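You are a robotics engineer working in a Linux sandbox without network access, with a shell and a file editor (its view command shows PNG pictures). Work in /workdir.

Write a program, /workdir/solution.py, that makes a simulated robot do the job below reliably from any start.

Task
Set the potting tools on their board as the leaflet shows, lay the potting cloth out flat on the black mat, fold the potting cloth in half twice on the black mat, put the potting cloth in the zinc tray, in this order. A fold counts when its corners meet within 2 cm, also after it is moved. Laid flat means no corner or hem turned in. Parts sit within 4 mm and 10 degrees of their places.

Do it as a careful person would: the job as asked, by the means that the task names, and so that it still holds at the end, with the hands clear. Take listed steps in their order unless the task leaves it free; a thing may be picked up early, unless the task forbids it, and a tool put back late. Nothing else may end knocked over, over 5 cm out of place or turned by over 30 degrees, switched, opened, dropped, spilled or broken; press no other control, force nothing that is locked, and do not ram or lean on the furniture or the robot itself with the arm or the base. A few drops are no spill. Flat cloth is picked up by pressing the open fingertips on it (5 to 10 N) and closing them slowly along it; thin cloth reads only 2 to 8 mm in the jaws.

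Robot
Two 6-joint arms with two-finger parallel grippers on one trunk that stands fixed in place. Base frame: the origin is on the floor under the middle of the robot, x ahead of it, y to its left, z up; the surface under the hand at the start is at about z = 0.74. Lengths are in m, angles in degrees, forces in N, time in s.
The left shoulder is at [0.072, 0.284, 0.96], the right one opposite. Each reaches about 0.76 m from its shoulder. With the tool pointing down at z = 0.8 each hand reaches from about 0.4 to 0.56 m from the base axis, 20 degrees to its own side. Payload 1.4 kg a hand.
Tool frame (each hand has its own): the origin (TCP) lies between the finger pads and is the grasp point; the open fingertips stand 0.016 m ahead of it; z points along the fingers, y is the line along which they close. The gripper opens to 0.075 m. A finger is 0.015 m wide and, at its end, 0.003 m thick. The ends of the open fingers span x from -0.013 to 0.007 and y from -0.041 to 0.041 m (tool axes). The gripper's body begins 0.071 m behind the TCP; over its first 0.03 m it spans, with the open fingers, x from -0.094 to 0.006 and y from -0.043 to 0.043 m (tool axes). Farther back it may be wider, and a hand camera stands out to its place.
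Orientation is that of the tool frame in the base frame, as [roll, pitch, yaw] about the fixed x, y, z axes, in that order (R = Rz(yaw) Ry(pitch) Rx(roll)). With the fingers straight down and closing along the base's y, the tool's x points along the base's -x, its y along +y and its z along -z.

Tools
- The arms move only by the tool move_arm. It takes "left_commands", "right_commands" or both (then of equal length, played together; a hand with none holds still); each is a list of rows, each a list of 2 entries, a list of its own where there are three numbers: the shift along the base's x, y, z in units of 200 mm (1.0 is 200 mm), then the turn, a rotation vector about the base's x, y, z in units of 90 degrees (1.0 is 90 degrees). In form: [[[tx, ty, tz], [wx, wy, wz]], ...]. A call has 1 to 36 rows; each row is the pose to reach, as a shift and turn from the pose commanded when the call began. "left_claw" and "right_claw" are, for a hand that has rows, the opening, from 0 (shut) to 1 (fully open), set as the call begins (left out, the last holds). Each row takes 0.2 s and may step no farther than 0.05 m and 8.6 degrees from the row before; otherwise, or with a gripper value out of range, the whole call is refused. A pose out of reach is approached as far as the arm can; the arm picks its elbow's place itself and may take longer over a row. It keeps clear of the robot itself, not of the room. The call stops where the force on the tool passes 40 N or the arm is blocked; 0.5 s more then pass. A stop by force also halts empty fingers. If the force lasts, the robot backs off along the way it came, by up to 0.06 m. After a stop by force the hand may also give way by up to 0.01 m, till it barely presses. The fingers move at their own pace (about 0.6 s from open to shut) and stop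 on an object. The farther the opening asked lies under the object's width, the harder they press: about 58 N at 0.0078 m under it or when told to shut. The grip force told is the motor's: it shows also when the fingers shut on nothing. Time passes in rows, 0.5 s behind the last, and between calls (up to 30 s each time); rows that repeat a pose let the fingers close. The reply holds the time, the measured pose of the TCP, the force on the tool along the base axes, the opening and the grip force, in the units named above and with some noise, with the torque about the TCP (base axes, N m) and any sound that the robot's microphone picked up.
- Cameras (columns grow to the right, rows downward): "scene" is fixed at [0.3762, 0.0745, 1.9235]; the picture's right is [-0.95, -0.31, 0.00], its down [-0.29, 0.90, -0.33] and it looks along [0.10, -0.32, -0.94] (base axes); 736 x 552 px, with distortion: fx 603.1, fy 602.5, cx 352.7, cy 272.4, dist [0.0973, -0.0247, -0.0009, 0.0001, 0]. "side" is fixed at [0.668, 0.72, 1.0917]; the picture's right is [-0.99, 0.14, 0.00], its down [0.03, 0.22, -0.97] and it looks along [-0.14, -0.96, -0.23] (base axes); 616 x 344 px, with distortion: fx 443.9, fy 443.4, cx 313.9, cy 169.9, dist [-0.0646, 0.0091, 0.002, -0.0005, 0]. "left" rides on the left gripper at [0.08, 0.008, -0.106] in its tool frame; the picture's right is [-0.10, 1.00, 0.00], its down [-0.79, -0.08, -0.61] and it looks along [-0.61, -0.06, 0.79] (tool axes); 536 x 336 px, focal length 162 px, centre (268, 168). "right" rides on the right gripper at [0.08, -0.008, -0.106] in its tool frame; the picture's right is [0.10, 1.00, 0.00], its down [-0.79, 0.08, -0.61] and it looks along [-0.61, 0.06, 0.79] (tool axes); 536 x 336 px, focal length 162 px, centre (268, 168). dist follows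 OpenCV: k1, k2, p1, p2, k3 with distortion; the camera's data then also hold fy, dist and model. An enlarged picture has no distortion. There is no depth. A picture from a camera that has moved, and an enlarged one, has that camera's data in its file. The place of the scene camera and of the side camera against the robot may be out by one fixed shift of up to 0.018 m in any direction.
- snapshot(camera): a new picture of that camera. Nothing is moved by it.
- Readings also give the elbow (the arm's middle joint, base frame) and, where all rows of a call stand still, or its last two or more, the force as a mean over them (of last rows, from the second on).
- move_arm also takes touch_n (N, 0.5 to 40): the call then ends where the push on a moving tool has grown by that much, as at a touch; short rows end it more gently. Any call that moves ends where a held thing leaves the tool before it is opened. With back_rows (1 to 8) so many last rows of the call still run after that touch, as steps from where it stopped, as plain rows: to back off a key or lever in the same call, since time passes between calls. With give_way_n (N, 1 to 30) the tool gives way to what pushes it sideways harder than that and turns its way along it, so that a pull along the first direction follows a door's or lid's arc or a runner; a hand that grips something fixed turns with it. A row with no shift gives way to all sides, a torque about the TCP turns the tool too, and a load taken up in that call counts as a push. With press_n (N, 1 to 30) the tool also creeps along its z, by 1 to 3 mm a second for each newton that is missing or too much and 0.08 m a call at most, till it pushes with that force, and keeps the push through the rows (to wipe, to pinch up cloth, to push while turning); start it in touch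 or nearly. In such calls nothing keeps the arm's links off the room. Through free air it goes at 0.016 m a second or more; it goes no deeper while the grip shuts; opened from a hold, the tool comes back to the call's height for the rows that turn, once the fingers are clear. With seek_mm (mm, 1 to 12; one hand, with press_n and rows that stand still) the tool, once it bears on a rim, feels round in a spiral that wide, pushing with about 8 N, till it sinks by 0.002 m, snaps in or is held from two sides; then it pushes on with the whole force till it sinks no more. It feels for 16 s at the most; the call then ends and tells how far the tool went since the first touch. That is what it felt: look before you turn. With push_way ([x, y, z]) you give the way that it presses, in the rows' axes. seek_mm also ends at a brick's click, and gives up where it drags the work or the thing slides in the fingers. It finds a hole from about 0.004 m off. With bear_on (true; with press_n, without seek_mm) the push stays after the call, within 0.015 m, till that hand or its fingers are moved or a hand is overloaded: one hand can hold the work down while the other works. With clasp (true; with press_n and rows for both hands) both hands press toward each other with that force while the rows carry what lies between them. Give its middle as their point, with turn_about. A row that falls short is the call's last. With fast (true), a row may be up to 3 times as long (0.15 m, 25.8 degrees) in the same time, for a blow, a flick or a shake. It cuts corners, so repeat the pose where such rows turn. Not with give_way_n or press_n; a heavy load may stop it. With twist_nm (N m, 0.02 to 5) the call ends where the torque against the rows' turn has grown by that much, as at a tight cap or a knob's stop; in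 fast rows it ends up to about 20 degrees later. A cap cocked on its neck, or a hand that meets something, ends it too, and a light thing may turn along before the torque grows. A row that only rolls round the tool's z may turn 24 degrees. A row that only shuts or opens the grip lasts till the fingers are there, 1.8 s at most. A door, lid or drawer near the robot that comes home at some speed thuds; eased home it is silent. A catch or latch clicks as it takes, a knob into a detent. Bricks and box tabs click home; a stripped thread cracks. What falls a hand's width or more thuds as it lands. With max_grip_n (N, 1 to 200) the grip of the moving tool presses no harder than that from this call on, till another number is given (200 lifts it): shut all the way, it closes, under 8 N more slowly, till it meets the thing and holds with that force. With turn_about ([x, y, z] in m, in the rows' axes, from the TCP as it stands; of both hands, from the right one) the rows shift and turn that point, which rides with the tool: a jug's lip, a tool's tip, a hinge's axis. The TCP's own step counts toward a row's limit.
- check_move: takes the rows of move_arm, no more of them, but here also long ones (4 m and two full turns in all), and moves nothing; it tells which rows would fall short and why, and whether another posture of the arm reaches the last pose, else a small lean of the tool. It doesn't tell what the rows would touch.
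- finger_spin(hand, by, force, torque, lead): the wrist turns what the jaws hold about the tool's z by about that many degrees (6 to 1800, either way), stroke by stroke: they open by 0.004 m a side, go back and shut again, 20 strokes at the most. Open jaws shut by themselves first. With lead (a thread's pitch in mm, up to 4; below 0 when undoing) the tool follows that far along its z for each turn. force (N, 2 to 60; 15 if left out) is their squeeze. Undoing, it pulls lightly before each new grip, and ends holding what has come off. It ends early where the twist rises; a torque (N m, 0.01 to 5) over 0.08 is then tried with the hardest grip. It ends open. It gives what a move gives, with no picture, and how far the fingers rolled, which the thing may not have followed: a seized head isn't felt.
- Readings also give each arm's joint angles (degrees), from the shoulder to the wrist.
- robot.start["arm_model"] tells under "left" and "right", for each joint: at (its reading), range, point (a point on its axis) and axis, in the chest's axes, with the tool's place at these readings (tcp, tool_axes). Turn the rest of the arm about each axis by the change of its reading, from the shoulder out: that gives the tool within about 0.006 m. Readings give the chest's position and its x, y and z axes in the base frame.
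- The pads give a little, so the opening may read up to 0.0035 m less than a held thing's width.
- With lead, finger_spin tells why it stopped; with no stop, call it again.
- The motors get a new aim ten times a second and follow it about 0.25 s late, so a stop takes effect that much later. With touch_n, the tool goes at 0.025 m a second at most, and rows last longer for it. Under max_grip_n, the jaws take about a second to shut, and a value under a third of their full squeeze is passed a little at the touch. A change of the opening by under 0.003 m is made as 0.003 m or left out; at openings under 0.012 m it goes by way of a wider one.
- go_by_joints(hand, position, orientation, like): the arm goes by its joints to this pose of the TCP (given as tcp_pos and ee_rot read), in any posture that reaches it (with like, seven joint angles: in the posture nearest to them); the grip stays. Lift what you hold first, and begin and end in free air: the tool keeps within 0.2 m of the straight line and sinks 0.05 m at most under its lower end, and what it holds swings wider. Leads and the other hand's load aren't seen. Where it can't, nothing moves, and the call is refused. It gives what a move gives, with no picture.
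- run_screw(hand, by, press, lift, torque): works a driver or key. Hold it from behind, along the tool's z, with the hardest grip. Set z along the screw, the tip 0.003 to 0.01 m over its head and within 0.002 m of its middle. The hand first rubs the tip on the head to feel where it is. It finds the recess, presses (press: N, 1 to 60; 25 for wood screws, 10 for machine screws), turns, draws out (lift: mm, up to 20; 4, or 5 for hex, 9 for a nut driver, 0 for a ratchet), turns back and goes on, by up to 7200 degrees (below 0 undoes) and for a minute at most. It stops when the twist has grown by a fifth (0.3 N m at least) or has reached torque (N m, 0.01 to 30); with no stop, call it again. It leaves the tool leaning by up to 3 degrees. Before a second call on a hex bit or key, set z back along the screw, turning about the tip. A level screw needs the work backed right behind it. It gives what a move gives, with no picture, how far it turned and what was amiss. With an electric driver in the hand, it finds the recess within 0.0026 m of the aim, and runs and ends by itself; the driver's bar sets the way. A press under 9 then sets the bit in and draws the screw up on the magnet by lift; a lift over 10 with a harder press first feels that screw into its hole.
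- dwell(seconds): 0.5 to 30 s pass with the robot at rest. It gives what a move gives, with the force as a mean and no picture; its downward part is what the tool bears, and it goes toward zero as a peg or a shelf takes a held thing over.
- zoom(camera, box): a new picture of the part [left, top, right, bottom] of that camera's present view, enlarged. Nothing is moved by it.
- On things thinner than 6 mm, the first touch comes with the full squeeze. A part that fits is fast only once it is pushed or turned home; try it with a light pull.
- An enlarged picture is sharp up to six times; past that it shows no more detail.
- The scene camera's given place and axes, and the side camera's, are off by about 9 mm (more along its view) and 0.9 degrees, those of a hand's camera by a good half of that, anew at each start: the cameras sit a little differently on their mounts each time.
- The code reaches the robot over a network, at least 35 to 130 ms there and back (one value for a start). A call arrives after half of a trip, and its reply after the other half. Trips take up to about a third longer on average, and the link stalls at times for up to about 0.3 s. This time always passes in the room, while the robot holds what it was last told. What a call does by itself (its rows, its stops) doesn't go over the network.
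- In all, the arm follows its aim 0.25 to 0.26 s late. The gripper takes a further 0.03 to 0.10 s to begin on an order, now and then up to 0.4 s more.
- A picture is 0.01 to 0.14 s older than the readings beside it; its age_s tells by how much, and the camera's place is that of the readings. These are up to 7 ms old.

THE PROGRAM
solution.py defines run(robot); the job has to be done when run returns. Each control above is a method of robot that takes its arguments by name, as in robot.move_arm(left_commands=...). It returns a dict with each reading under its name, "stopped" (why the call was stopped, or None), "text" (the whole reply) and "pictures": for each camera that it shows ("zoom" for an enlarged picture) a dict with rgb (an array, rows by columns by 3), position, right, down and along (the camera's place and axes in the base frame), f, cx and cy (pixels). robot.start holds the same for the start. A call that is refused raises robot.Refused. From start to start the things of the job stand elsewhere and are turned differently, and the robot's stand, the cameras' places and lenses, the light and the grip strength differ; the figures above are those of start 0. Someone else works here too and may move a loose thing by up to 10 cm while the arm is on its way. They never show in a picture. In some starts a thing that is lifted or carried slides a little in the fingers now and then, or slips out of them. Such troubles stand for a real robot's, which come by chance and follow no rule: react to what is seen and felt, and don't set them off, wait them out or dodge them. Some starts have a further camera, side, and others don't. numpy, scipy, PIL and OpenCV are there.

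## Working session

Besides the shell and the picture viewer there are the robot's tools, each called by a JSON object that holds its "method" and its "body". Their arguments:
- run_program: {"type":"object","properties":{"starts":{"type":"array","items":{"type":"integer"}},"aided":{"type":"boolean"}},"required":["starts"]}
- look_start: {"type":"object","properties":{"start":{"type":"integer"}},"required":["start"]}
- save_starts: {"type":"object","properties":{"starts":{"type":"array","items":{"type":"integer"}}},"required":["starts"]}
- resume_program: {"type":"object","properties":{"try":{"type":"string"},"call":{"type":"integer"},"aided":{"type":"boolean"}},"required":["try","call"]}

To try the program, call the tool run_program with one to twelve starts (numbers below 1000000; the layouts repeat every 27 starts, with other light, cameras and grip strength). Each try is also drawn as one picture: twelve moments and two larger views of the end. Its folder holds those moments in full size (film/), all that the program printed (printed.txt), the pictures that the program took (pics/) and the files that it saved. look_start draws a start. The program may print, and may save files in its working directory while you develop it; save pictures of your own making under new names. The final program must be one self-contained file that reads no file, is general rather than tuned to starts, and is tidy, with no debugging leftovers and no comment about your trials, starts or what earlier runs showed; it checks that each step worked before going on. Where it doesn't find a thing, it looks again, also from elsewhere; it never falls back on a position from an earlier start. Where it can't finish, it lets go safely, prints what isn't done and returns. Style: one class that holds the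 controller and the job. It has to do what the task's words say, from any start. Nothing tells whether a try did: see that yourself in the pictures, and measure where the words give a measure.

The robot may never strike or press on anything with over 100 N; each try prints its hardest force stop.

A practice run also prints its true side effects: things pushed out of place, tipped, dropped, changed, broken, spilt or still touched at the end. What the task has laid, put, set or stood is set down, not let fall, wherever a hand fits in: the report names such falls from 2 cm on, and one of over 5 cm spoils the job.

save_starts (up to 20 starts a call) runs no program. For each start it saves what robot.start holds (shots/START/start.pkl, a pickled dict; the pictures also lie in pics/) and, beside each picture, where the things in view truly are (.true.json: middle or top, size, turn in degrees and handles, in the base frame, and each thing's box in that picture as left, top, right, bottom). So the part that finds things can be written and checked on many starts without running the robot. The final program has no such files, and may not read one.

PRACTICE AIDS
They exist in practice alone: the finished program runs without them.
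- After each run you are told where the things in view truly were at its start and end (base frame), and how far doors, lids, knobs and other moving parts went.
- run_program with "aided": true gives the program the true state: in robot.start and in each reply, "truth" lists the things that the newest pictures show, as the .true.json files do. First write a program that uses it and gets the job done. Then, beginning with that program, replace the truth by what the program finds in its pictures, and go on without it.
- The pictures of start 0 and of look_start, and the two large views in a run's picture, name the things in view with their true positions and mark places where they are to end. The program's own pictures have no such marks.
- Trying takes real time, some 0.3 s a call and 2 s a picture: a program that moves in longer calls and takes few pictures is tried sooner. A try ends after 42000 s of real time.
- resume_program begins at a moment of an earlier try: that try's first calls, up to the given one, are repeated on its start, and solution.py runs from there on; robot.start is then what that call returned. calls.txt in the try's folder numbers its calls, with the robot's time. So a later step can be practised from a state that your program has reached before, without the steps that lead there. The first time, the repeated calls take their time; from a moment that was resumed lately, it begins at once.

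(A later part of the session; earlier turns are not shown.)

View /workdir/tmp/a.png

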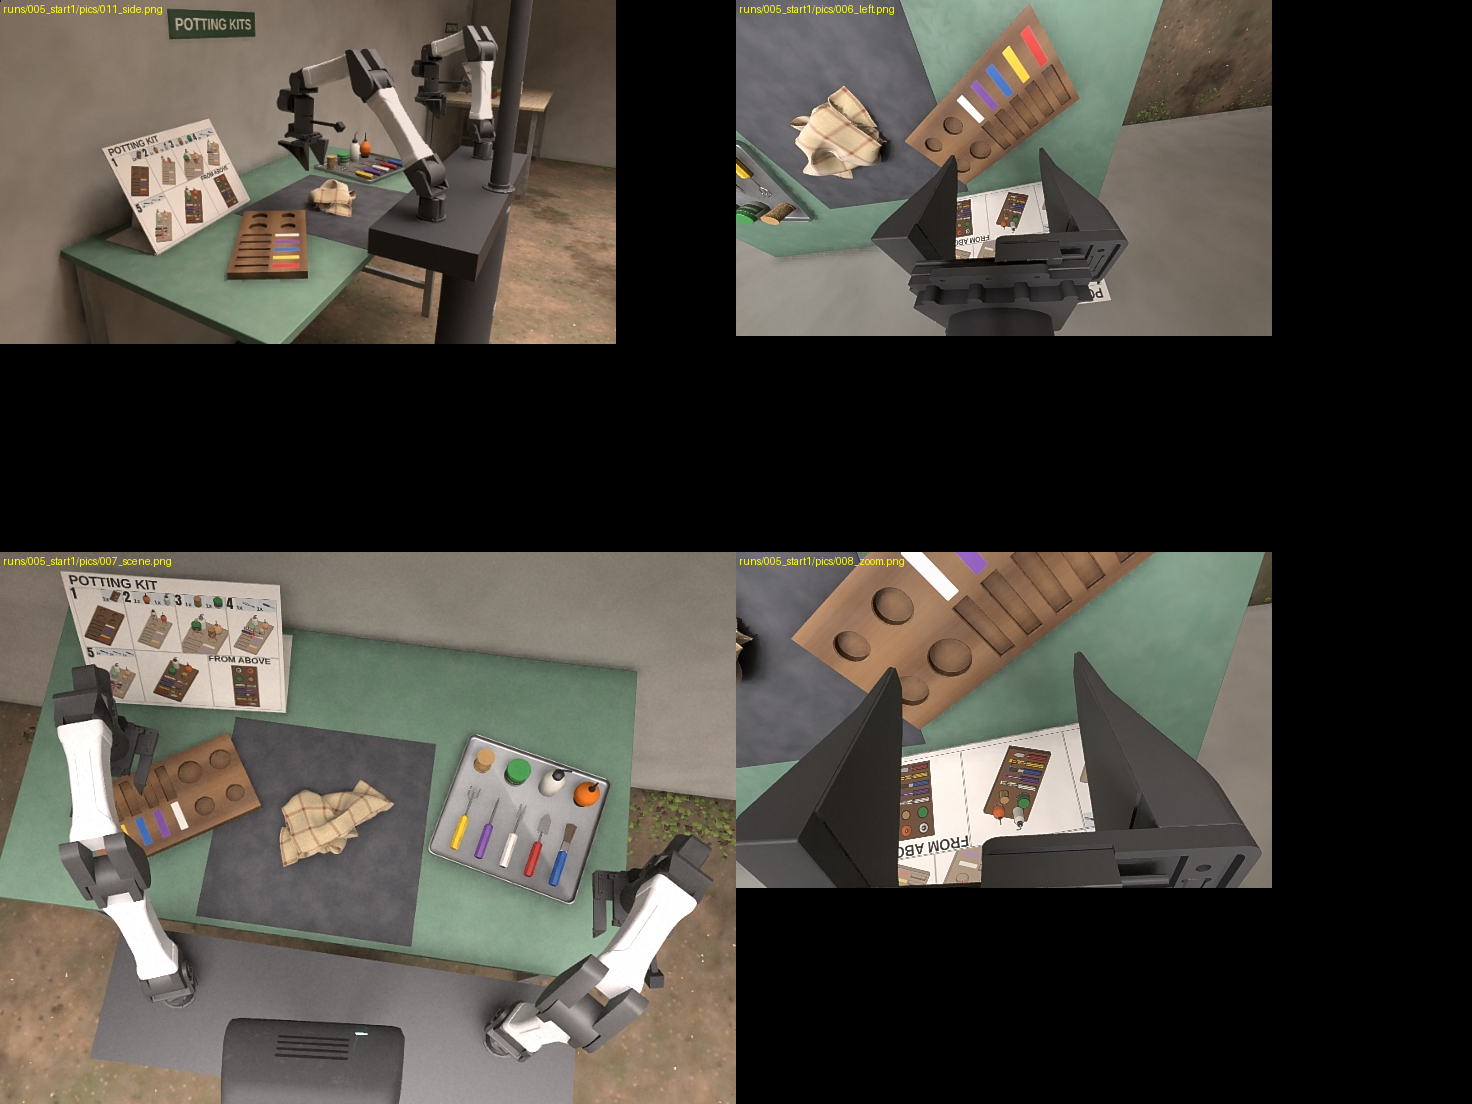

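```bash
cd /workdir; mkdir -p src; cat > src/a_geom.py <<'E'
"""Potting kit: set the tools on their board, spread the cloth, fold it twice, put it in the tray."""
import itertools
import math
from types import SimpleNamespace as NS

import cv2
import numpy as np
from scipy import ndimage, optimize
from scipy.spatial import cKDTree
from scipy.spatial.transform import Rotation

HANDS = ("left", "right")
SIDE = {"left": 1.0, "right": -1.0}
OTHER = {"left": "right", "right": "left"}
UP = np.array([0.0, 0.0, 1.0])


# ---------------------------------------------------------------- geometry

def unit(v):
    v = np.asarray(v, float)
    return v / (np.linalg.norm(v) + 1e-12)


def norm(v):
    return float(np.linalg.norm(v))


def wrap(a):
    return (a + math.pi) % (2 * math.pi) - math.pi


def heading(v):
    return math.atan2(v[1], v[0])


def direction(a):
    return np.array([math.cos(a), math.sin(a)])


def turn(vector):
    return cv2.Rodrigues(np.asarray(vector, float).reshape(3, 1))[0]


def turn_of(R):
    return Rotation.from_matrix(R[:3, :3]).as_rotvec()


def pose(R=None, p=None):
    T = np.eye(4)
    if R is not None:
        T[:3, :3] = R
    if p is not None:
        T[:3, 3] = p
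    return T


def flat_pose(x, y, z, yaw):
    return pose(turn([0, 0, yaw]), [x, y, z])


def inverse(T):
    return pose(T[:3, :3].T, -T[:3, :3].T @ T[:3, 3])


def apply(T, points):
    return np.asarray(points, float) @ T[:3, :3].T + T[:3, 3]


def shifted(T, by):
    return pose(T[:3, :3], T[:3, 3] + np.asarray(by, float))


def blend(A, B, s):
    R = turn(s * turn_of(B[:3, :3] @ A[:3, :3].T)) @ A[:3, :3]
    return pose(R, A[:3, 3] + s * (B[:3, 3] - A[:3, 3]))


def lift_to(xy, z):
    xy = np.asarray(xy, float)[..., :2]
    return np.concatenate([xy, np.broadcast_to(z, xy.shape[:-1])[..., None]], -1)


def hand_axes(yaw, lean=0.0, toward=None):
    """Tool axes with the fingers down and the gripper's back facing yaw, then leaning their tips toward a heading."""
    R = turn([0, 0, yaw]) @ np.diag([-1.0, 1.0, -1.0])
    toward = yaw if toward is None else toward
    return turn(lean * np.array([math.sin(toward), -math.cos(toward), 0.0])) @ R


# ---------------------------------------------------------------- arm kinematics

SHOULDER = {h: np.array([0.06, 0.3 * SIDE[h], 0.96]) for h in HANDS}
UPPER_ARM, FOREARM, FOREARM_SET = 0.264, math.hypot(0.245, 0.06), math.atan2(0.06, 0.245)
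WRIST_LINK, WRIST_IN_TOOL = 0.074, np.array([-0.044, 0.0, -0.1663])
JOINT_LOW = np.radians([-148, -88, 2, -88, 2, -118])
JOINT_HIGH = np.radians([173, 118, 175, 88, 178, 118])


def solve_arm(hand, T):
    """Joint angles for tool poses (... x 4 x 4), and the slack to the nearest limit (radians; below 0 is out of reach)."""
    s = SIDE[hand]
    x, y, z = T[..., :3, 0], T[..., :3, 1], T[..., :3, 2]
    w = T[..., :3, 3] + T[..., :3, :3] @ WRIST_IN_TOOL - SHOULDER[hand]
    swing = np.arctan2(w[..., 1], w[..., 0])
    c, n = np.cos(swing), np.sin(swing)
    z_out, z_side = c * z[..., 0] + n * z[..., 1], c * z[..., 1] - n * z[..., 0]
    pitch = np.arctan2(z_out, z[..., 2]) % (2 * np.pi)
    q5 = np.arccos(np.clip(-s * z_side, -1, 1))
    pivot = np.stack([c * np.cos(pitch), n * np.cos(pitch), -np.sin(pitch)], -1)
    q6 = s * np.arctan2((y * pivot).sum(-1), (x * pivot).sum(-1))
    out = np.hypot(w[..., 0], w[..., 1]) - 0.02 - WRIST_LINK * np.sin(pitch)
    high = w[..., 2] - WRIST_LINK * np.cos(pitch)
    bend_cos = (out ** 2 + high ** 2 - UPPER_ARM ** 2 - FOREARM ** 2) / (2 * UPPER_ARM * FOREARM)
    bend = np.arccos(np.clip(bend_cos, -1, 1))
    q2 = np.arctan2(out, high) - np.arctan2(FOREARM * np.sin(bend), UPPER_ARM + FOREARM * np.cos(bend))
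    q3 = bend + FOREARM_SET
    q = np.stack([-s * swing, q2, q3, pitch - q2 - q3, q5, q6], -1)
    slack = np.minimum(q - JOINT_LOW, JOINT_HIGH - q).min(-1)
    return q, np.minimum(slack, np.where(bend_cos < 1, bend - 0.2, 0.8 - bend_cos))


def arm_joints(hand, q):
    """Shoulder, elbow, forearm end and wrist of an arm at these joint angles (... x 4 x 3)."""
    swing = -SIDE[hand] * q[..., 0]
    angles = np.stack([q[..., 1], q[..., 1] + q[..., 2] - FOREARM_SET, q[..., 1] + q[..., 2] + q[..., 3]], -1)
    lengths = np.array([UPPER_ARM, FOREARM, WRIST_LINK])
    start = np.zeros_like(angles[..., :1])
    out = 0.02 + np.concatenate([start, np.cumsum(lengths * np.sin(angles), -1)], -1)
    high = np.concatenate([start, np.cumsum(lengths * np.cos(angles), -1)], -1)
    return SHOULDER[hand] + np.stack([out * np.cos(swing)[..., None], out * np.sin(swing)[..., None], high], -1)


def read_pose(reading, hand):
    R = Rotation.from_euler("xyz", reading[hand + "_ee_rot"], degrees=True).as_matrix()
    return pose(R, reading[hand + "_tcp_pos"])


# ---------------------------------------------------------------- cameras

def camera_of(picture):
    axes = np.array([picture["right"], picture["down"], picture["along"]], float).T
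    u, _, vt = np.linalg.svd(axes)
    dist = picture.get("dist")
    return NS(T=pose(u @ vt, picture["position"]), rgb=picture.get("rgb"),
              f=np.array([picture["f"], picture.get("fy", picture["f"])], float),
              c=np.array([picture["cx"], picture["cy"]], float) - 0.5,
              dist=np.zeros(5) if dist is None else np.array(dist, float))


def moved_camera(cam, T):
    return NS(**{**vars(cam), "T": T})


def distortion(cam, n):
    k1, k2, p1, p2, k3 = cam.dist[:5]
    x, y = n[..., 0], n[..., 1]
    r2 = np.minimum(x * x + y * y, 1.5)
    k = 1 + r2 * (k1 + r2 * (k2 + r2 * k3))
    return np.stack([x * k + 2 * p1 * x * y + p2 * (r2 + 2 * x * x), y * k + p1 * (r2 + 2 * y * y) + 2 * p2 * x * y], -1)


def project(cam, points):
    v = (np.asarray(points, float) - cam.T[:3, 3]) @ cam.T[:3, :3]
    n = v[..., :2] / np.maximum(v[..., 2:], 1e-4)
    if cam.dist.any():
        n = distortion(cam, n)
    return n * cam.f + cam.c


def rays(cam, pixels):
    seen = (np.asarray(pixels, float) - cam.c) / cam.f
    n = seen
    if cam.dist.any():
        for _ in range(8):
            n = n + seen - distortion(cam, n)
    return lift_to(n, 1.0) @ cam.T[:3, :3].T


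def on_plane(cam, pixels, z):
    d = rays(cam, pixels)
    return cam.T[:3, 3] + d * ((z - cam.T[2, 3]) / d[..., 2])[..., None]


def sample(image, pixels):
    px = np.clip(pixels, -1e4, 1e4).astype(np.float32)
    return cv2.remap(image, px[..., 0], px[..., 1], cv2.INTER_LINEAR, borderMode=cv2.BORDER_CONSTANT)


def in_view(cam, pixels, margin=1):
    h, w = cam.rgb.shape[:2]
    return ((pixels[..., 0] >= margin) & (pixels[..., 0] <= w - 1 - margin)
            & (pixels[..., 1] >= margin) & (pixels[..., 1] <= h - 1 - margin))
E
cat > dev.py <<'E'
import json,glob,sys,os,pickle
from PIL import Image
for f in sorted(glob.glob('/workdir/src/[a-f]_*.py')): exec(compile(open(f).read(),f,'exec'))
from tr import *
from tools_m import montage
np.set_printoptions(precision=4,suppress=True,linewidth=160)
def load(png):
    d=json.load(open(png[:-4]+'.json')); d['rgb']=np.array(Image.open(png).convert('RGB')); return camera_of(d)
def save(name,im): Image.fromarray(np.asarray(im).astype(np.uint8)).save(name)
def ortho(cam,T,x0,x1,y0,y1,res):
    xs=np.arange(x0,x1,res)+res/2; ys=np.arange(y1,y0,-res)-res/2
    X,Y=np.meshgrid(xs,ys); return sample(cam.rgb,project(cam,apply(T,np.stack([X,Y,0*X],-1))))
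E
python3 -c "
from dev import *
for i in range(4):
  s=start(i)
  for h in HANDS:
    q,sl=solve_arm(h,read_pose(s,h)); print(np.degrees(q).round(1),s[h+'_joint angles'],arm_joints(h,q)[1],s[h+'_elbow'])
c=load('runs/004_start0/pics/008_zoom.png')
B=flat_pose(.71,-.031,.76,np.radians(-32))
print(project(c,apply(B,[[.092,.175,0],[-.092,.175,0],[-.092,-.175,0],[.092,-.175,0]])))
"
```

```text
[54.2 37.1 56.6 86.1 90.2 53.3] [54.2, 37.1, 0.0, 56.7, 86.0, 90.2, 53.3] [0.165  0.1546 1.1704] [0.1649, 0.155, 1.1709]
[-78.7   2.5  91.8  86.   89.9 -78. ] [-78.7, 2.4, 0.0, 91.8, 86.0, 90.0, -78.0] [ 0.0661 -0.3307  1.2238] [0.0659, -0.331, 1.2239]
[27.9 10.  89.6 80.4 90.2 27.1] [27.9, 10.0, 0.0, 89.6, 80.4, 90.2, 27.2] [0.1182 0.2692 1.22  ] [0.1178, 0.2692, 1.2201]
[-34.6   6.3 100.8  73.9  90.6 -34. ] [-34.6, 6.3, 0.0, 100.7, 73.9, 90.6, -34.0] [ 0.1003 -0.3277  1.2224] [0.1001, -0.3282, 1.222]
[29.5 12.6 84.2 82.9 89.2 28.6] [29.5, 12.6, 0.0, 84.2, 82.9, 89.3, 28.7] [0.1276 0.2617 1.2176] [0.128, 0.2618, 1.2179]
[-29.3   6.2 100.9  73.6  90.7 -28.6] [-29.3, 6.2, 0.0, 100.9, 73.6, 90.7, -28.6] [ 0.1023 -0.3237  1.2225] [0.1022, -0.3241, 1.2219]
[28.8 11.6 94.1 74.4 89.6 28.3] [28.7, 11.6, 0.0, 94.0, 74.4, 89.5, 28.2] [0.1239 0.2649 1.2186] [0.1239, 0.265, 1.2191]
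[-27.6   6.4 100.7  73.9  90.4 -27. ] [-27.6, 6.5, 0.0, 100.6, 73.9, 90.4, -26.9] [ 0.1039 -0.3229  1.2223] [0.104, -0.3231, 1.222]
[[ 63.7337 293.7888]
 [205.8643 500.7112]
 [603.5894 180.4275]
 [454.7992  -1.4655]]
```

```bash
cd /workdir; python3 -c "
from dev import *
c=load('runs/004_start0/pics/008_zoom.png')
obj=np.array([[.092,.175,0],[-.092,.175,0],[-.092,-.175,0],[.092,-.175,0]])
px=np.array([[90,318],[236.5,526],[631,200.5],[479,17]],float)
B=flat_pose(.71,-.031,.76,np.radians(-32))
def mk(v): return pose(turn(v[:3])@B[:3,:3],B[:3,3]+v[3:])
r=optimize.least_squares(lambda v:np.r_[(project(c,apply(mk(v),obj))-px).ravel(),v[:3]*30],np.zeros(6)); print(r.x,r.fun)
im=ortho(c,mk(r.x),-.1,.1,-.19,.19,.00025)
im=np.clip(im*1.6,0,255).astype(np.uint8).copy()
for x in np.arange(-.1,.1,.01):
    u=int((x+.1)/.00025); cv2.line(im,(u,0),(u,12),(255,255,0)); 
    for y in np.arange(-.19,.19,.01):
        v=int((.19-y)/.00025); cv2.circle(im,(u,v),1,(0,255,255),-1)
save('tmp/a.png',np.rot90(im))
"
```

```text
[-0.0124 -0.0076  0.0063 -0.0247  0.0087 -0.0005] [ 0.0304  0.0967 -0.1175 -0.08    0.0725 -0.086   0.0225  0.075  -0.3735 -0.229   0.1875]
```

View /workdir/tmp/a.png

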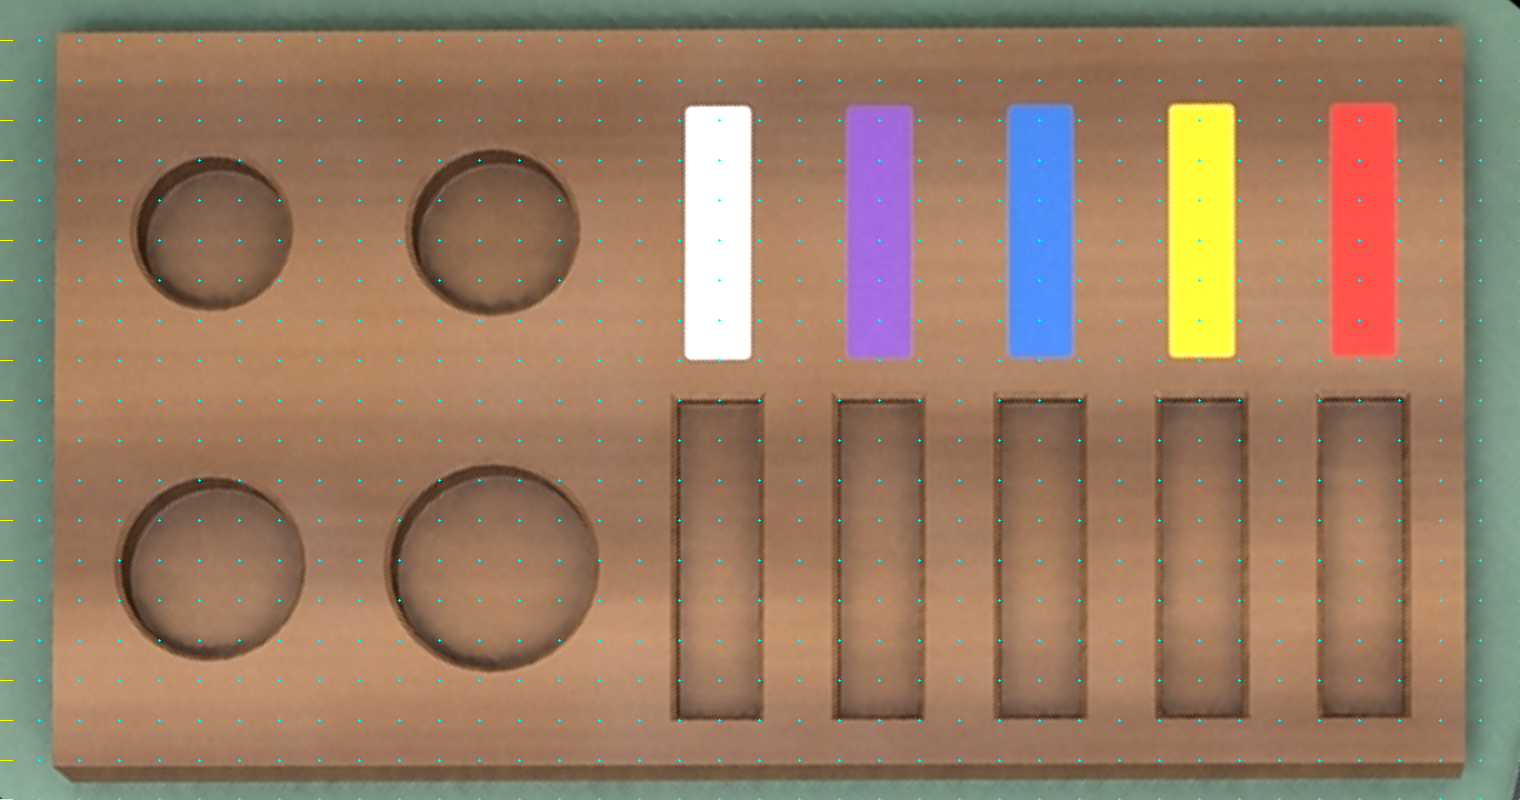

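```bash
cd /workdir; python3 - <<'E'
s=open('src/a_geom.py').read()
s=s.replace('''def read_pose(reading, hand):''','''def tool_pose(hand, q):
    s = SIDE[hand]
    R = (turn([0, 0, -s * q[0]]) @ turn([0, q[1] + q[2] + q[3], 0]) @ turn([-s * q[4], 0, 0]) @ turn([0, q[5], 0])
         @ turn([s * math.pi / 2, 0, 0]))
    return pose(R, arm_joints(hand, np.asarray(q))[3] - R @ WRIST_IN_TOOL)


def read_pose(reading, hand):''')
open('src/a_geom.py','w').write(s)
E
python3 -c "
from dev import *
s=start(0)
for h in HANDS:
    T=read_pose(s,h);q,_=solve_arm(h,T);print(np.abs(tool_pose(h,q)-T).max())
print(hand_axes(0),hand_axes(0,.3))
"
mkdir -p exp; cat > exp/base.py <<'E'
import pickle,time
class Arm:
    def __init__(s,robot):
        s.robot=robot; s.r=robot.start; s.log=[]
    def at(s,h): return read_pose(s.r,h)
    def send(s,paths,claw=None,**kw):
        n=max(len(p) for p in paths.values())
        base={h:s.at(h) for h in paths}
        for i in range(0,n,36):
            a={}
            for h,p in paths.items():
                p=p+[p[-1]]*(n-len(p))
                a[h+'_commands']=[[((T[:3,3]-base[h][:3,3])/.2).tolist(),(turn_of(T[:3,:3]@base[h][:3,:3].T)/(np.pi/2)).tolist()] for T in p[i:i+36]]
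                base[h]=p[min(i+35,n-1)]
                if claw and h in claw: a[h+'_claw']=claw[h]
            s.r=s.robot.move_arm(**a,**kw)
            if s.r['stopped']: break
        return s.r
    def line(s,h,T,step=.04,A=None):
        A=s.at(h) if A is None else A
        n=max(1,int(np.ceil(max(norm(T[:3,3]-A[:3,3])/step,norm(turn_of(T[:3,:3]@A[:3,:3].T))/.14))))
        return [blend(A,T,(i+1)/n) for i in range(n)]
    def joint(s,h,T):
        q0=solve_arm(h,s.at(h))[0];q1=solve_arm(h,T)[0]
        P=[tool_pose(h,q0+(q1-q0)*u) for u in np.linspace(0,1,21)]
        d=max(max(norm(a[:3,3]-b[:3,3])/.045,norm(turn_of(a[:3,:3]@b[:3,:3].T))/.14) for a,b in zip(P,P[1:]))
        n=max(1,int(np.ceil(d*20)))
        return [tool_pose(h,q0+(q1-q0)*(i+1)/n) for i in range(n)]
    def go(s,h,T,claw=None,**kw): return s.send({h:s.line(h,T)},None if claw is None else {h:claw},**kw)
    def goj(s,h,T,claw=None): return s.send({h:s.joint(h,T)},None if claw is None else {h:claw})
    def rd(s): return {k:v for k,v in s.r.items() if k not in('pictures','text')}
    def snap(s,c): return s.robot.snapshot(camera=c)['pictures'][c]
    def zoom(s,c,box): return s.robot.zoom(camera=c,box=[int(b) for b in box])['pictures']['zoom']
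    def dump(s): pickle.dump(s.log,open('log.pkl','wb'))
def things(robot): return {t['name']:t for t in robot.start['truth']}
E
cat > exp/calib.py <<'E'
def run(robot):
    a=Arm(robot); rng=np.random.default_rng(1)
    tr=things(robot); b=np.array(tr['tool board']['centre'])
    h='left'; n=0
    while n<45:
        p=b+[rng.uniform(-.15,.06),rng.uniform(-.2,.15),rng.uniform(.07,.2)]
        az=heading(p-SHOULDER[h])
        T=pose(hand_axes(az+rng.uniform(-1.6,1.6),rng.uniform(0,.7),az+rng.uniform(-1.,1.)),p)
        if solve_arm(h,T)[1]<.08 or norm(p[:2]-SHOULDER[h][:2])<.25: continue
        a.goj(h,T); n+=1
        pic=a.snap(h)
        a.log.append(dict(h=h,T=T,r=a.rd(),pic=pic))
        if n%9==0:
            for k in range(3):
                a.go(h,T); a.log.append(dict(h=h,T=T,r=a.rd(),pic=a.snap(h),again=k))
    pickle.dump((tr,a.log),open('log.pkl','wb'))
E
cat > mk.sh <<'E'
#!/bin/bash
cat /workdir/src/[a-f]_*.py /workdir/exp/base.py /workdir/exp/$1.py > /workdir/solution.py
E
chmod +x mk.sh; ./mk.sh calib
```

```text
1.700029006457271e-16
4.440892098500626e-16
[[-1.  0.  0.]
 [ 0.  1.  0.]
 [ 0.  0. -1.]] [[-0.9553  0.      0.2955]
 [ 0.      1.      0.    ]
 [-0.2955  0.     -0.9553]]
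```

{"method": "run_program", "body": {"starts": [1,23], "aided": true}}

```text
start 1: the program ran to its end; ended at 134 s after 120 calls; force stops 0; side effects: none; picture: runs/006_start1/film.png
truly, at the start (base frame, m): tool board middle [0.442, 0.427, 0.751], turned -147.0 degrees; red mini spade middle [0.462, -0.362, 0.753], turned -13.0 degrees; yellow mini rake middle [0.497, -0.204, 0.754], turned -13.0 degrees; blue mini brush middle [0.448, -0.414, 0.753], turned -13.0 degrees; purple mini dibber middle [0.484, -0.256, 0.753], turned -13.0 degrees; white mini fork middle [0.474, -0.309, 0.753], turned -13.0 degrees; squeeze bottle middle [0.593, -0.374, 0.807], turned -103.0 degrees; air blower middle [0.576, -0.446, 0.8], turned -103.0 degrees; sealed powder tub middle [0.609, -0.302, 0.767], turned -103.0 degrees; twine spool middle [0.625, -0.23, 0.769], turned -103.0 degrees; potting cloth middle [0.44, 0.089, 0.764], its own corners [[0.339, 0.162, 0.743], [0.428, 0.092, 0.743], [0.546, 0.012, 0.743], [0.366, 0.131, 0.77]], 20% lying open; black mat top [0.436, 0.1, 0.742], turned -90.0 degrees; kit tray top [0.518, -0.319, 0.744], turned -103.0 degrees; zinc tray middle [0.518, -0.319, 0.748], turned -103.0 degrees
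truly, at the end (base frame, m): tool board middle [0.442, 0.427, 0.751], turned -147.0 degrees; red mini spade middle [0.462, -0.362, 0.753], turned -13.0 degrees; yellow mini rake middle [0.497, -0.204, 0.754], turned -13.0 degrees; blue mini brush middle [0.448, -0.414, 0.753], turned -13.0 degrees; purple mini dibber middle [0.484, -0.256, 0.753], turned -13.0 degrees; white mini fork middle [0.474, -0.309, 0.753], turned -13.0 degrees; squeeze bottle middle [0.593, -0.374, 0.807], turned -103.0 degrees; air blower middle [0.576, -0.446, 0.8], turned -103.0 degrees; sealed powder tub middle [0.609, -0.302, 0.767], turned -103.0 degrees; twine spool middle [0.625, -0.23, 0.769], turned -103.0 degrees; potting cloth middle [0.44, 0.089, 0.764], its own corners [[0.339, 0.162, 0.743], [0.428, 0.092, 0.743], [0.546, 0.012, 0.743], [0.366, 0.131, 0.77]], 20% lying open; black mat top [0.436, 0.1, 0.742], turned -90.0 degrees; kit tray top [0.518, -0.319, 0.744], turned -103.0 degrees; leaflet middle [0.763, 0.433, 0.873], turned -85.0 degrees; zinc tray middle [0.518, -0.319, 0.748], turned -103.0 degrees

start 23: the program ran to its end; ended at 127 s after 120 calls; force stops 0; side effects: none; picture: runs/006_start23/film.png
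truly, at the start (base frame, m): tool board middle [0.506, 0.44, 0.751], turned 14.0 degrees; red mini spade middle [0.473, -0.411, 0.753], turned -5.0 degrees; yellow mini rake middle [0.486, -0.249, 0.754], turned -5.0 degrees; blue mini brush middle [0.466, -0.465, 0.753], turned -5.0 degrees; purple mini dibber middle [0.481, -0.303, 0.753], turned -5.0 degrees; white mini fork middle [0.478, -0.357, 0.753], turned -5.0 degrees; squeeze bottle middle [0.604, -0.405, 0.807], turned -95.0 degrees; air blower middle [0.597, -0.479, 0.8], turned -95.0 degrees; sealed powder tub middle [0.611, -0.332, 0.767], turned -95.0 degrees; twine spool middle [0.617, -0.258, 0.769], turned -95.0 degrees; potting cloth middle [0.456, 0.016, 0.765], its own corners [[0.358, 0.098, 0.749], [0.441, 0.023, 0.743], [0.541, -0.096, 0.743], [0.409, 0.055, 0.782]], 20% lying open; black mat top [0.436, 0.1, 0.742], turned -90.0 degrees; kit tray top [0.523, -0.361, 0.744], turned -95.0 degrees; zinc tray middle [0.523, -0.361, 0.748], turned -95.0 degrees
truly, at the end (base frame, m): tool board middle [0.506, 0.44, 0.751], turned 14.0 degrees; red mini spade middle [0.473, -0.411, 0.753], turned -5.0 degrees; yellow mini rake middle [0.486, -0.249, 0.754], turned -5.0 degrees; blue mini brush middle [0.466, -0.465, 0.753], turned -5.0 degrees; purple mini dibber middle [0.481, -0.303, 0.753], turned -5.0 degrees; white mini fork middle [0.478, -0.357, 0.753], turned -5.0 degrees; squeeze bottle middle [0.604, -0.405, 0.807], turned -95.0 degrees; air blower middle [0.597, -0.479, 0.8], turned -95.0 degrees; sealed powder tub middle [0.611, -0.332, 0.767], turned -95.0 degrees; twine spool middle [0.617, -0.258, 0.769], turned -95.0 degrees; potting cloth middle [0.456, 0.016, 0.765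], its own corners [[0.358, 0.098, 0.749], [0.441, 0.023, 0.743], [0.541, -0.096, 0.743], [0.409, 0.055, 0.782]], 20% lying open; black mat top [0.436, 0.1, 0.742], turned -90.0 degrees; kit tray top [0.523, -0.361, 0.744], turned -95.0 degrees; leaflet middle [0.765, 0.439, 0.873], turned -86.0 degrees; zinc tray middle [0.523, -0.361, 0.748], turned -95.0 degrees
```

```bash
cd /workdir; ls runs/006_start1; cat > src/b_board.py <<'E'


# ---------------------------------------------------------------- the board

BOARD_HALF, BOARD_THICK = np.array([0.092, 0.175]), 0.02
TAG_Y = {"fork": 0.01, "dibber": -0.03, "brush": -0.07, "rake": -0.11, "spade": -0.15}
TAG_X, TAG_HALF = 0.0415, np.array([0.032, 0.008])
SLOT_X, SLOT_HALF = -0.040, np.array([0.0395, 0.0105])
WELLS = {"blower": (0.041, 0.136, 0.0195), "bottle": (-0.043, 0.136, 0.023),
         "spool": (0.041, 0.066, 0.021), "tub": (-0.043, 0.066, 0.026)}


def outline_of_box(middle, half, step, corner=0.0015):
    """Points on a rectangle's sides with their outward normals."""
    points, normals = [], []
    for axis, sign in itertools.product((0, 1), (1, -1)):
        reach = half[1 - axis] - corner
        along = np.linspace(-reach, reach, max(2, int(2 * reach / step) + 1))
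        p, n = np.zeros((len(along), 3)), np.zeros((len(along), 3))
        p[:, axis], p[:, 1 - axis], n[:, axis] = sign * half[axis], along, sign
        points.append(p + [middle[0], middle[1], 0])
        normals.append(n)
    return np.concatenate(points), np.concatenate(normals)
E
cat > t1.py <<'E'
from dev import *
tr,log=pickle.load(open('runs/006_start1/log.pkl','rb'))
b=tr['tool board'];B=flat_pose(*b['centre'][:2],b['centre'][2]+.01,np.radians(b['yaw']))
ims=[]
for e in log[:9]:
    c=camera_of(e['pic']);im=c.rgb.copy()
    P=[outline_of_box((0,0),BOARD_HALF,.004)[0]]+[outline_of_box((TAG_X,y),TAG_HALF,.003)[0] for y in TAG_Y.values()]
    for u in project(c,apply(B,np.concatenate(P))): cv2.circle(im,tuple(np.round(u).astype(int)),0,(0,255,255),-1)
    ims.append(im)
montage(ims,'tmp/a.png',3)
for e in log[:22]:
    R=read_pose(e['r'],'left');print(e.get('again'),np.round((R[:3,3]-e['T'][:3,3])*1000,1),np.degrees(turn_of(R[:3,:3]@e['T'][:3,:3].T)).round(1),e['r']['left_ft_force'],e['r']['stopped'])
print(inverse(read_pose(log[0]['r'],'left'))@camera_of(log[0]['pic']).T)
print(inverse(read_pose(log[1]['r'],'left'))@camera_of(log[1]['pic']).T)
E
python3 t1.py
```

```text
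calls.txt
film
film.png
log.pkl
pics
printed.txt
solution.py
None [-1.7  0.6 10.7] [ 1.2  0.3 -1.1] [0.1, 1.0, 1.8] None
None [  0.9  -2.  -17.9] [-1.2  0.9  2.9] [3.6, -0.4, 0.2] None
None [-0.3  4.  11. ] [ 2.9  0.4 -3.2] [-2.6, -2.9, -0.6] None
None [ 3.6 -7.2 -8.5] [-2.1  0.8  3.4] [2.3, -0.7, 0.7] None
None [-4.6 10.4  8.4] [ 3.2 -1.   0. ] [-4.0, -1.5, -0.9] None
None [-4.  -4.9 -8.7] [-1.2  2.5 -4.7] [1.9, 0.2, 0.0] None
None [ 7.  -5.8  2.8] [-4.2 -1.6  3.9] [2.2, 0.0, 0.1] None
None [-0.4 11.2  5.4] [ 3.  -0.2 -2.8] [-2.2, 0.2, -1.0] None
None [ 3.  -0.1  3.3] [ 0.7 -1.9  0. ] [0.0, 0.1, 1.2] None
0 [-0.6 -4.9 -2.8] [-1.1 -0.4  0.9] [-1.3, -2.3, 0.5] None
1 [-2.2 -4.8 -3. ] [-1.1  0.   0.8] [-1.9, -1.6, -0.3] None
2 [0.2 0.9 1.1] [0.2 0.2 0.5] [-2.5, -0.9, -1.4] None
None [-5.5  8.3 -3.4] [ 1.8  2.2 -0.5] [1.3, 1.1, 0.3] None
None [-1.8 -0.9 -2.4] [-1.1  1.   2.6] [-1.5, 0.8, -0.5] None
None [ 6.3 -9.3  4.5] [ 1.5 -2.9 -4.7] [-2.1, -2.1, -0.9] None
None [-6.5  3.8 -0.8] [-1.8 -1.7  2.6] [-2.3, 0.4, -0.2] None
None [-1.8  2.7  3.3] [ 3.4  1.6 -1.3] [-2.4, -1.6, -0.7] None
None [  6.5  -5.3 -14.7] [-3.1  1.5  1.6] [0.1, -0.8, -0.7] None
None [-5.3 -1.   3.9] [-0.4  1.   0.5] [2.6, -0.6, -0.6] None
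None [4.9 4.9 5.4] [ 1.2  4.3 -2.7] [2.9, 1.1, -0.1] None
None [2.4 2.3 6.2] [-1.2 -1.2  3.5] [-3.1, -1.9, -0.8] None
0 [-0.5 -3.2  2.4] [-0.4  0.1 -0.8] [-2.8, -0.2, -0.4] None
[[-0.0902 -0.7877 -0.6094  0.0782]
 [ 0.9959 -0.0686 -0.0588  0.006 ]
 [ 0.0045 -0.6122  0.7907 -0.1059]
 [ 0.      0.      0.      1.    ]]
[[-0.1052 -0.7864 -0.6087  0.0793]
 [ 0.9944 -0.0832 -0.0644  0.0078]
 [ 0.     -0.6121  0.7907 -0.1063]
 [ 0.      0.      0.      1.    ]]
```

View /workdir/tmp/a.png

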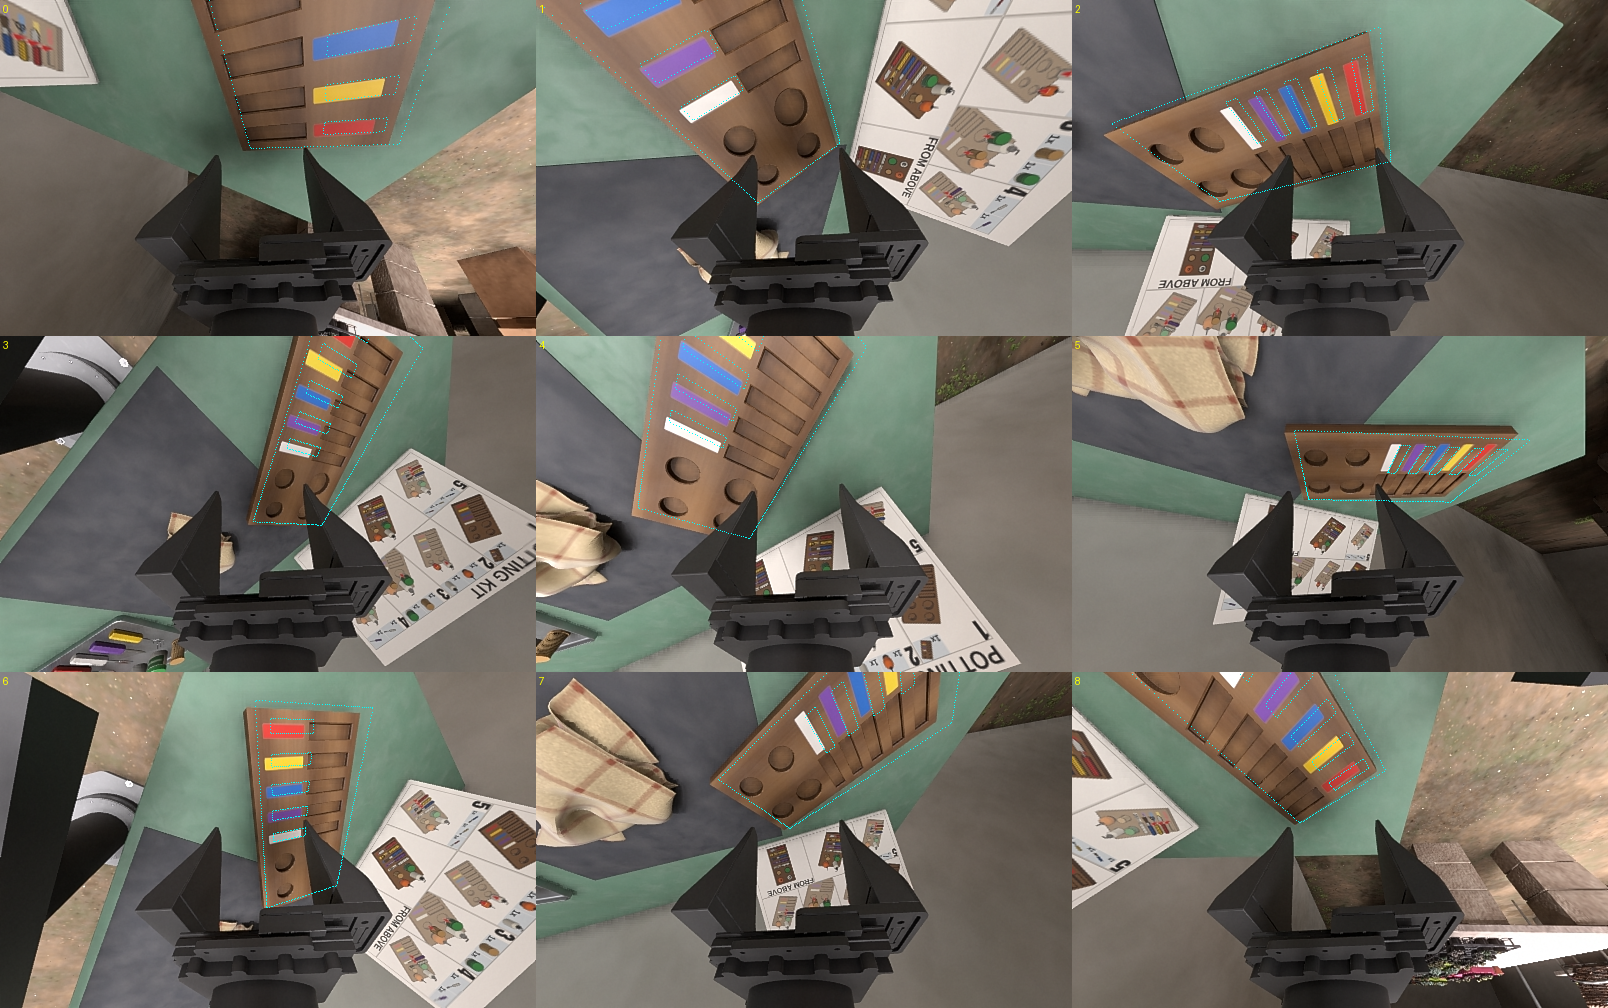

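```bash
cd /workdir; cat > t2.py <<'E'
from dev import *
def chans(rgb):
    f=cv2.GaussianBlur(rgb.astype(np.float32),(0,0),.6)+6
    R,G,B=np.log(f).transpose(2,0,1)
    return dict(spade=R-G,rake=G-B+ (G-R),brush=B-R,dibber=B-G,fork=B,wood=R-G)
def model():
    out=[]
    for k,y in TAG_Y.items():
        p,n=outline_of_box((TAG_X,y),TAG_HALF,.002);out.append((k,p,n))
    p,n=outline_of_box((0,0),BOARD_HALF,.005);out.append(('wood',p,n))
    return out
M=model()
def fit(c,B,ims=None):
    ch=chans(c.rgb);T=c.T.copy();dark=cv2.dilate((c.rgb.max(2)<55).astype(np.uint8),np.ones((3,3)))
    for L in (22,14,8,4,3,2):
        cc=moved_camera(c,T);PP=[];NN=[];UU=[]
        for k,p,n in M:
            P=apply(B,p);N=n@B[:3,:3].T
            if k=='wood':
                P=P-np.outer(((T[:3,3]-P)*N).sum(1)>0,UP*.02)
            u=project(cc,P);t=project(cc,P+1e-3*np.cross(UP,N))-u;t/=np.linalg.norm(t,axis=1)[:,None]
            m=np.c_[t[:,1],-t[:,0]];m*=np.sign(((project(cc,P+1e-3*N)-u)*m).sum(1))[:,None]
            s=np.arange(-L-1,L+1.01,.5);px=u[:,None]+s[None,:,None]*m[:,None]
            pr=sample(ch[k],px);g=pr[:,:-4]-pr[:,4:];g[~(in_view(c,px[:,4:])&in_view(c,px[:,:-4]))]=0
            g[sample(dark,px[:,2:-2])>0]=0
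            j=np.clip(g.argmax(1),1,g.shape[1]-2);i=np.arange(len(j));a,b,d=g[i,j-1],g[i,j],g[i,j+1]
            off=s[j+2]+.5*np.clip(.5*(a-d)/np.minimum(a-2*b+d,-1e-6),-1,1)
            ok=(b>.17)&in_view(c,u)&(((P-T[:3,3])@T[:3,2])>.02)
            PP.append(P[ok]);NN.append(m[ok]);UU.append((u+off[:,None]*m)[ok])
        P,m,u=map(np.concatenate,(PP,NN,UU))
        mk=lambda v:pose(turn(v[:3])@c.T[:3,:3],c.T[:3,3]+v[3:])
        res=lambda v:np.r_[((project(moved_camera(c,mk(v)),P)-u)*m).sum(1),v[:3]*L/.2,v[3:]*L/.02]
        v0=np.r_[turn_of(T[:3,:3]@c.T[:3,:3].T),T[:3,3]-c.T[:3,3]]
        r=optimize.least_squares(res,v0,loss='cauchy',f_scale=L/6,x_scale=[1,1,1,.2,.2,.2]);T=mk(r.x)
    if ims is not None:
        im=c.rgb.copy()
        for k,p,n in M:
            for u in project(moved_camera(c,T),apply(B,p)): cv2.circle(im,tuple(np.clip(np.round(u),-999,999).astype(int)),0,(0,255,255),-1)
        ims.append(im)
    e=r.fun[:-6];good=np.abs(e)<1
    return T,good.sum(),good.mean(),e[good].std()
if __name__=='__main__':
  for run in ('006_start1','006_start23'):
    tr,log=pickle.load(open(f'runs/{run}/log.pkl','rb'))
    b=tr['tool board'];B=flat_pose(*b['centre'][:2],b['centre'][2]+.01,np.radians(b['yaw']))
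    ims=[];out=[]
    for e in log:
        c=camera_of(e['pic']);T,n,fr,sd=fit(c,B,ims)
        out.append((c.T,T,n,fr,sd,e['r'],e['T'],e.get('again')))
    for cT,T,n,fr,sd,*_ in out[:14]: print(n,round(fr,2),round(sd,2),np.degrees(turn_of(cT[:3,:3].T@T[:3,:3])).round(1),((T[:3,3]-cT[:3,3])*1000).round(1))
    pickle.dump(out,open(f'tmp/{run}.pkl','wb'))
E
python3 t2.py
```

```text
311 0.99 0.3 [-1.6 -0.1  1.2] [ -5.9 -11.8  -6.4]
255 0.96 0.27 [2.6 0.4 1.4] [-0.1 -5.7  6. ]
482 0.92 0.33 [0.3 1.4 2.5] [-4.  -1.8  0.4]
422 0.97 0.27 [0.9 2.  2.4] [-1.1 -0.4  1.8]
338 1.0 0.24 [1.9 1.4 2. ] [ 2.1 -1.8  4.6]
529 0.98 0.34 [-1.5  0.9  2.3] [-8.3  1.  -5.1]
524 0.99 0.3 [2.3 1.1 1.7] [ 2.4 -4.9  5.1]
363 1.0 0.24 [-0.3  1.7  2.7] [-5.3  1.5 -0.5]
425 1.0 0.35 [-1.8  0.1  1.6] [-10.2 -10.   -5.3]
439 0.97 0.35 [-1.5  0.1  1.5] [-9.9 -9.  -4.5]
434 0.96 0.32 [-1.3  0.   1.5] [-9.7 -8.8 -4.2]
423 0.99 0.33 [-1.4  0.1  1.3] [-10.   -9.   -4.5]
403 0.98 0.36 [-1.7  1.   2.2] [ -5.4  -1.9 -11.4]
368 0.88 0.38 [-0.8  1.9  2.4] [ -3.9   0.6 -10.4]
92 1.0 0.15 [ 0.1 -1.3  4.8] [ -4.2 -16.2  -8.2]
402 0.9 0.33 [ 1.1 -4.6  0.7] [11.2  0.8 -1.7]
425 0.96 0.33 [ 1.2 -3.2  4.5] [-0.5  0.6 -1.8]
426 0.91 0.3 [ 2.  -2.9  3. ] [5.  2.5 1.7]
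485 0.89 0.28 [ 0.4 -2.3  6. ] [-8.   1.2 -4.7]
311 0.95 0.28 [ 1.5 -3.6  2.5] [ 6.9 -1.8  0.5]
461 0.95 0.3 [ 1.5 -2.9  5.4] [1.2 7.6 1.3]
331 1.0 0.3 [ 0.7 -2.3  5. ] [ -5.8 -10.3  -3. ]
488 0.96 0.35 [ 0.2 -0.9  5. ] [ -6.9  -2.1 -15.6]
468 0.97 0.35 [ 0.4 -0.4  4.8] [ -3.9  -3.6 -12.9]
455 0.96 0.36 [ 0.3 -1.   4.4] [ -3.3  -2.5 -12.8]
467 0.97 0.36 [ 0.1 -1.1  4.4] [ -2.7  -4.5 -12.3]
289 0.88 0.37 [ 0.5 -0.1  3.8] [-1.4 -1.9 -9.2]
404 1.0 0.23 [ 0.  -1.9  4.6] [ -4.  -14.3  -5.7]
```

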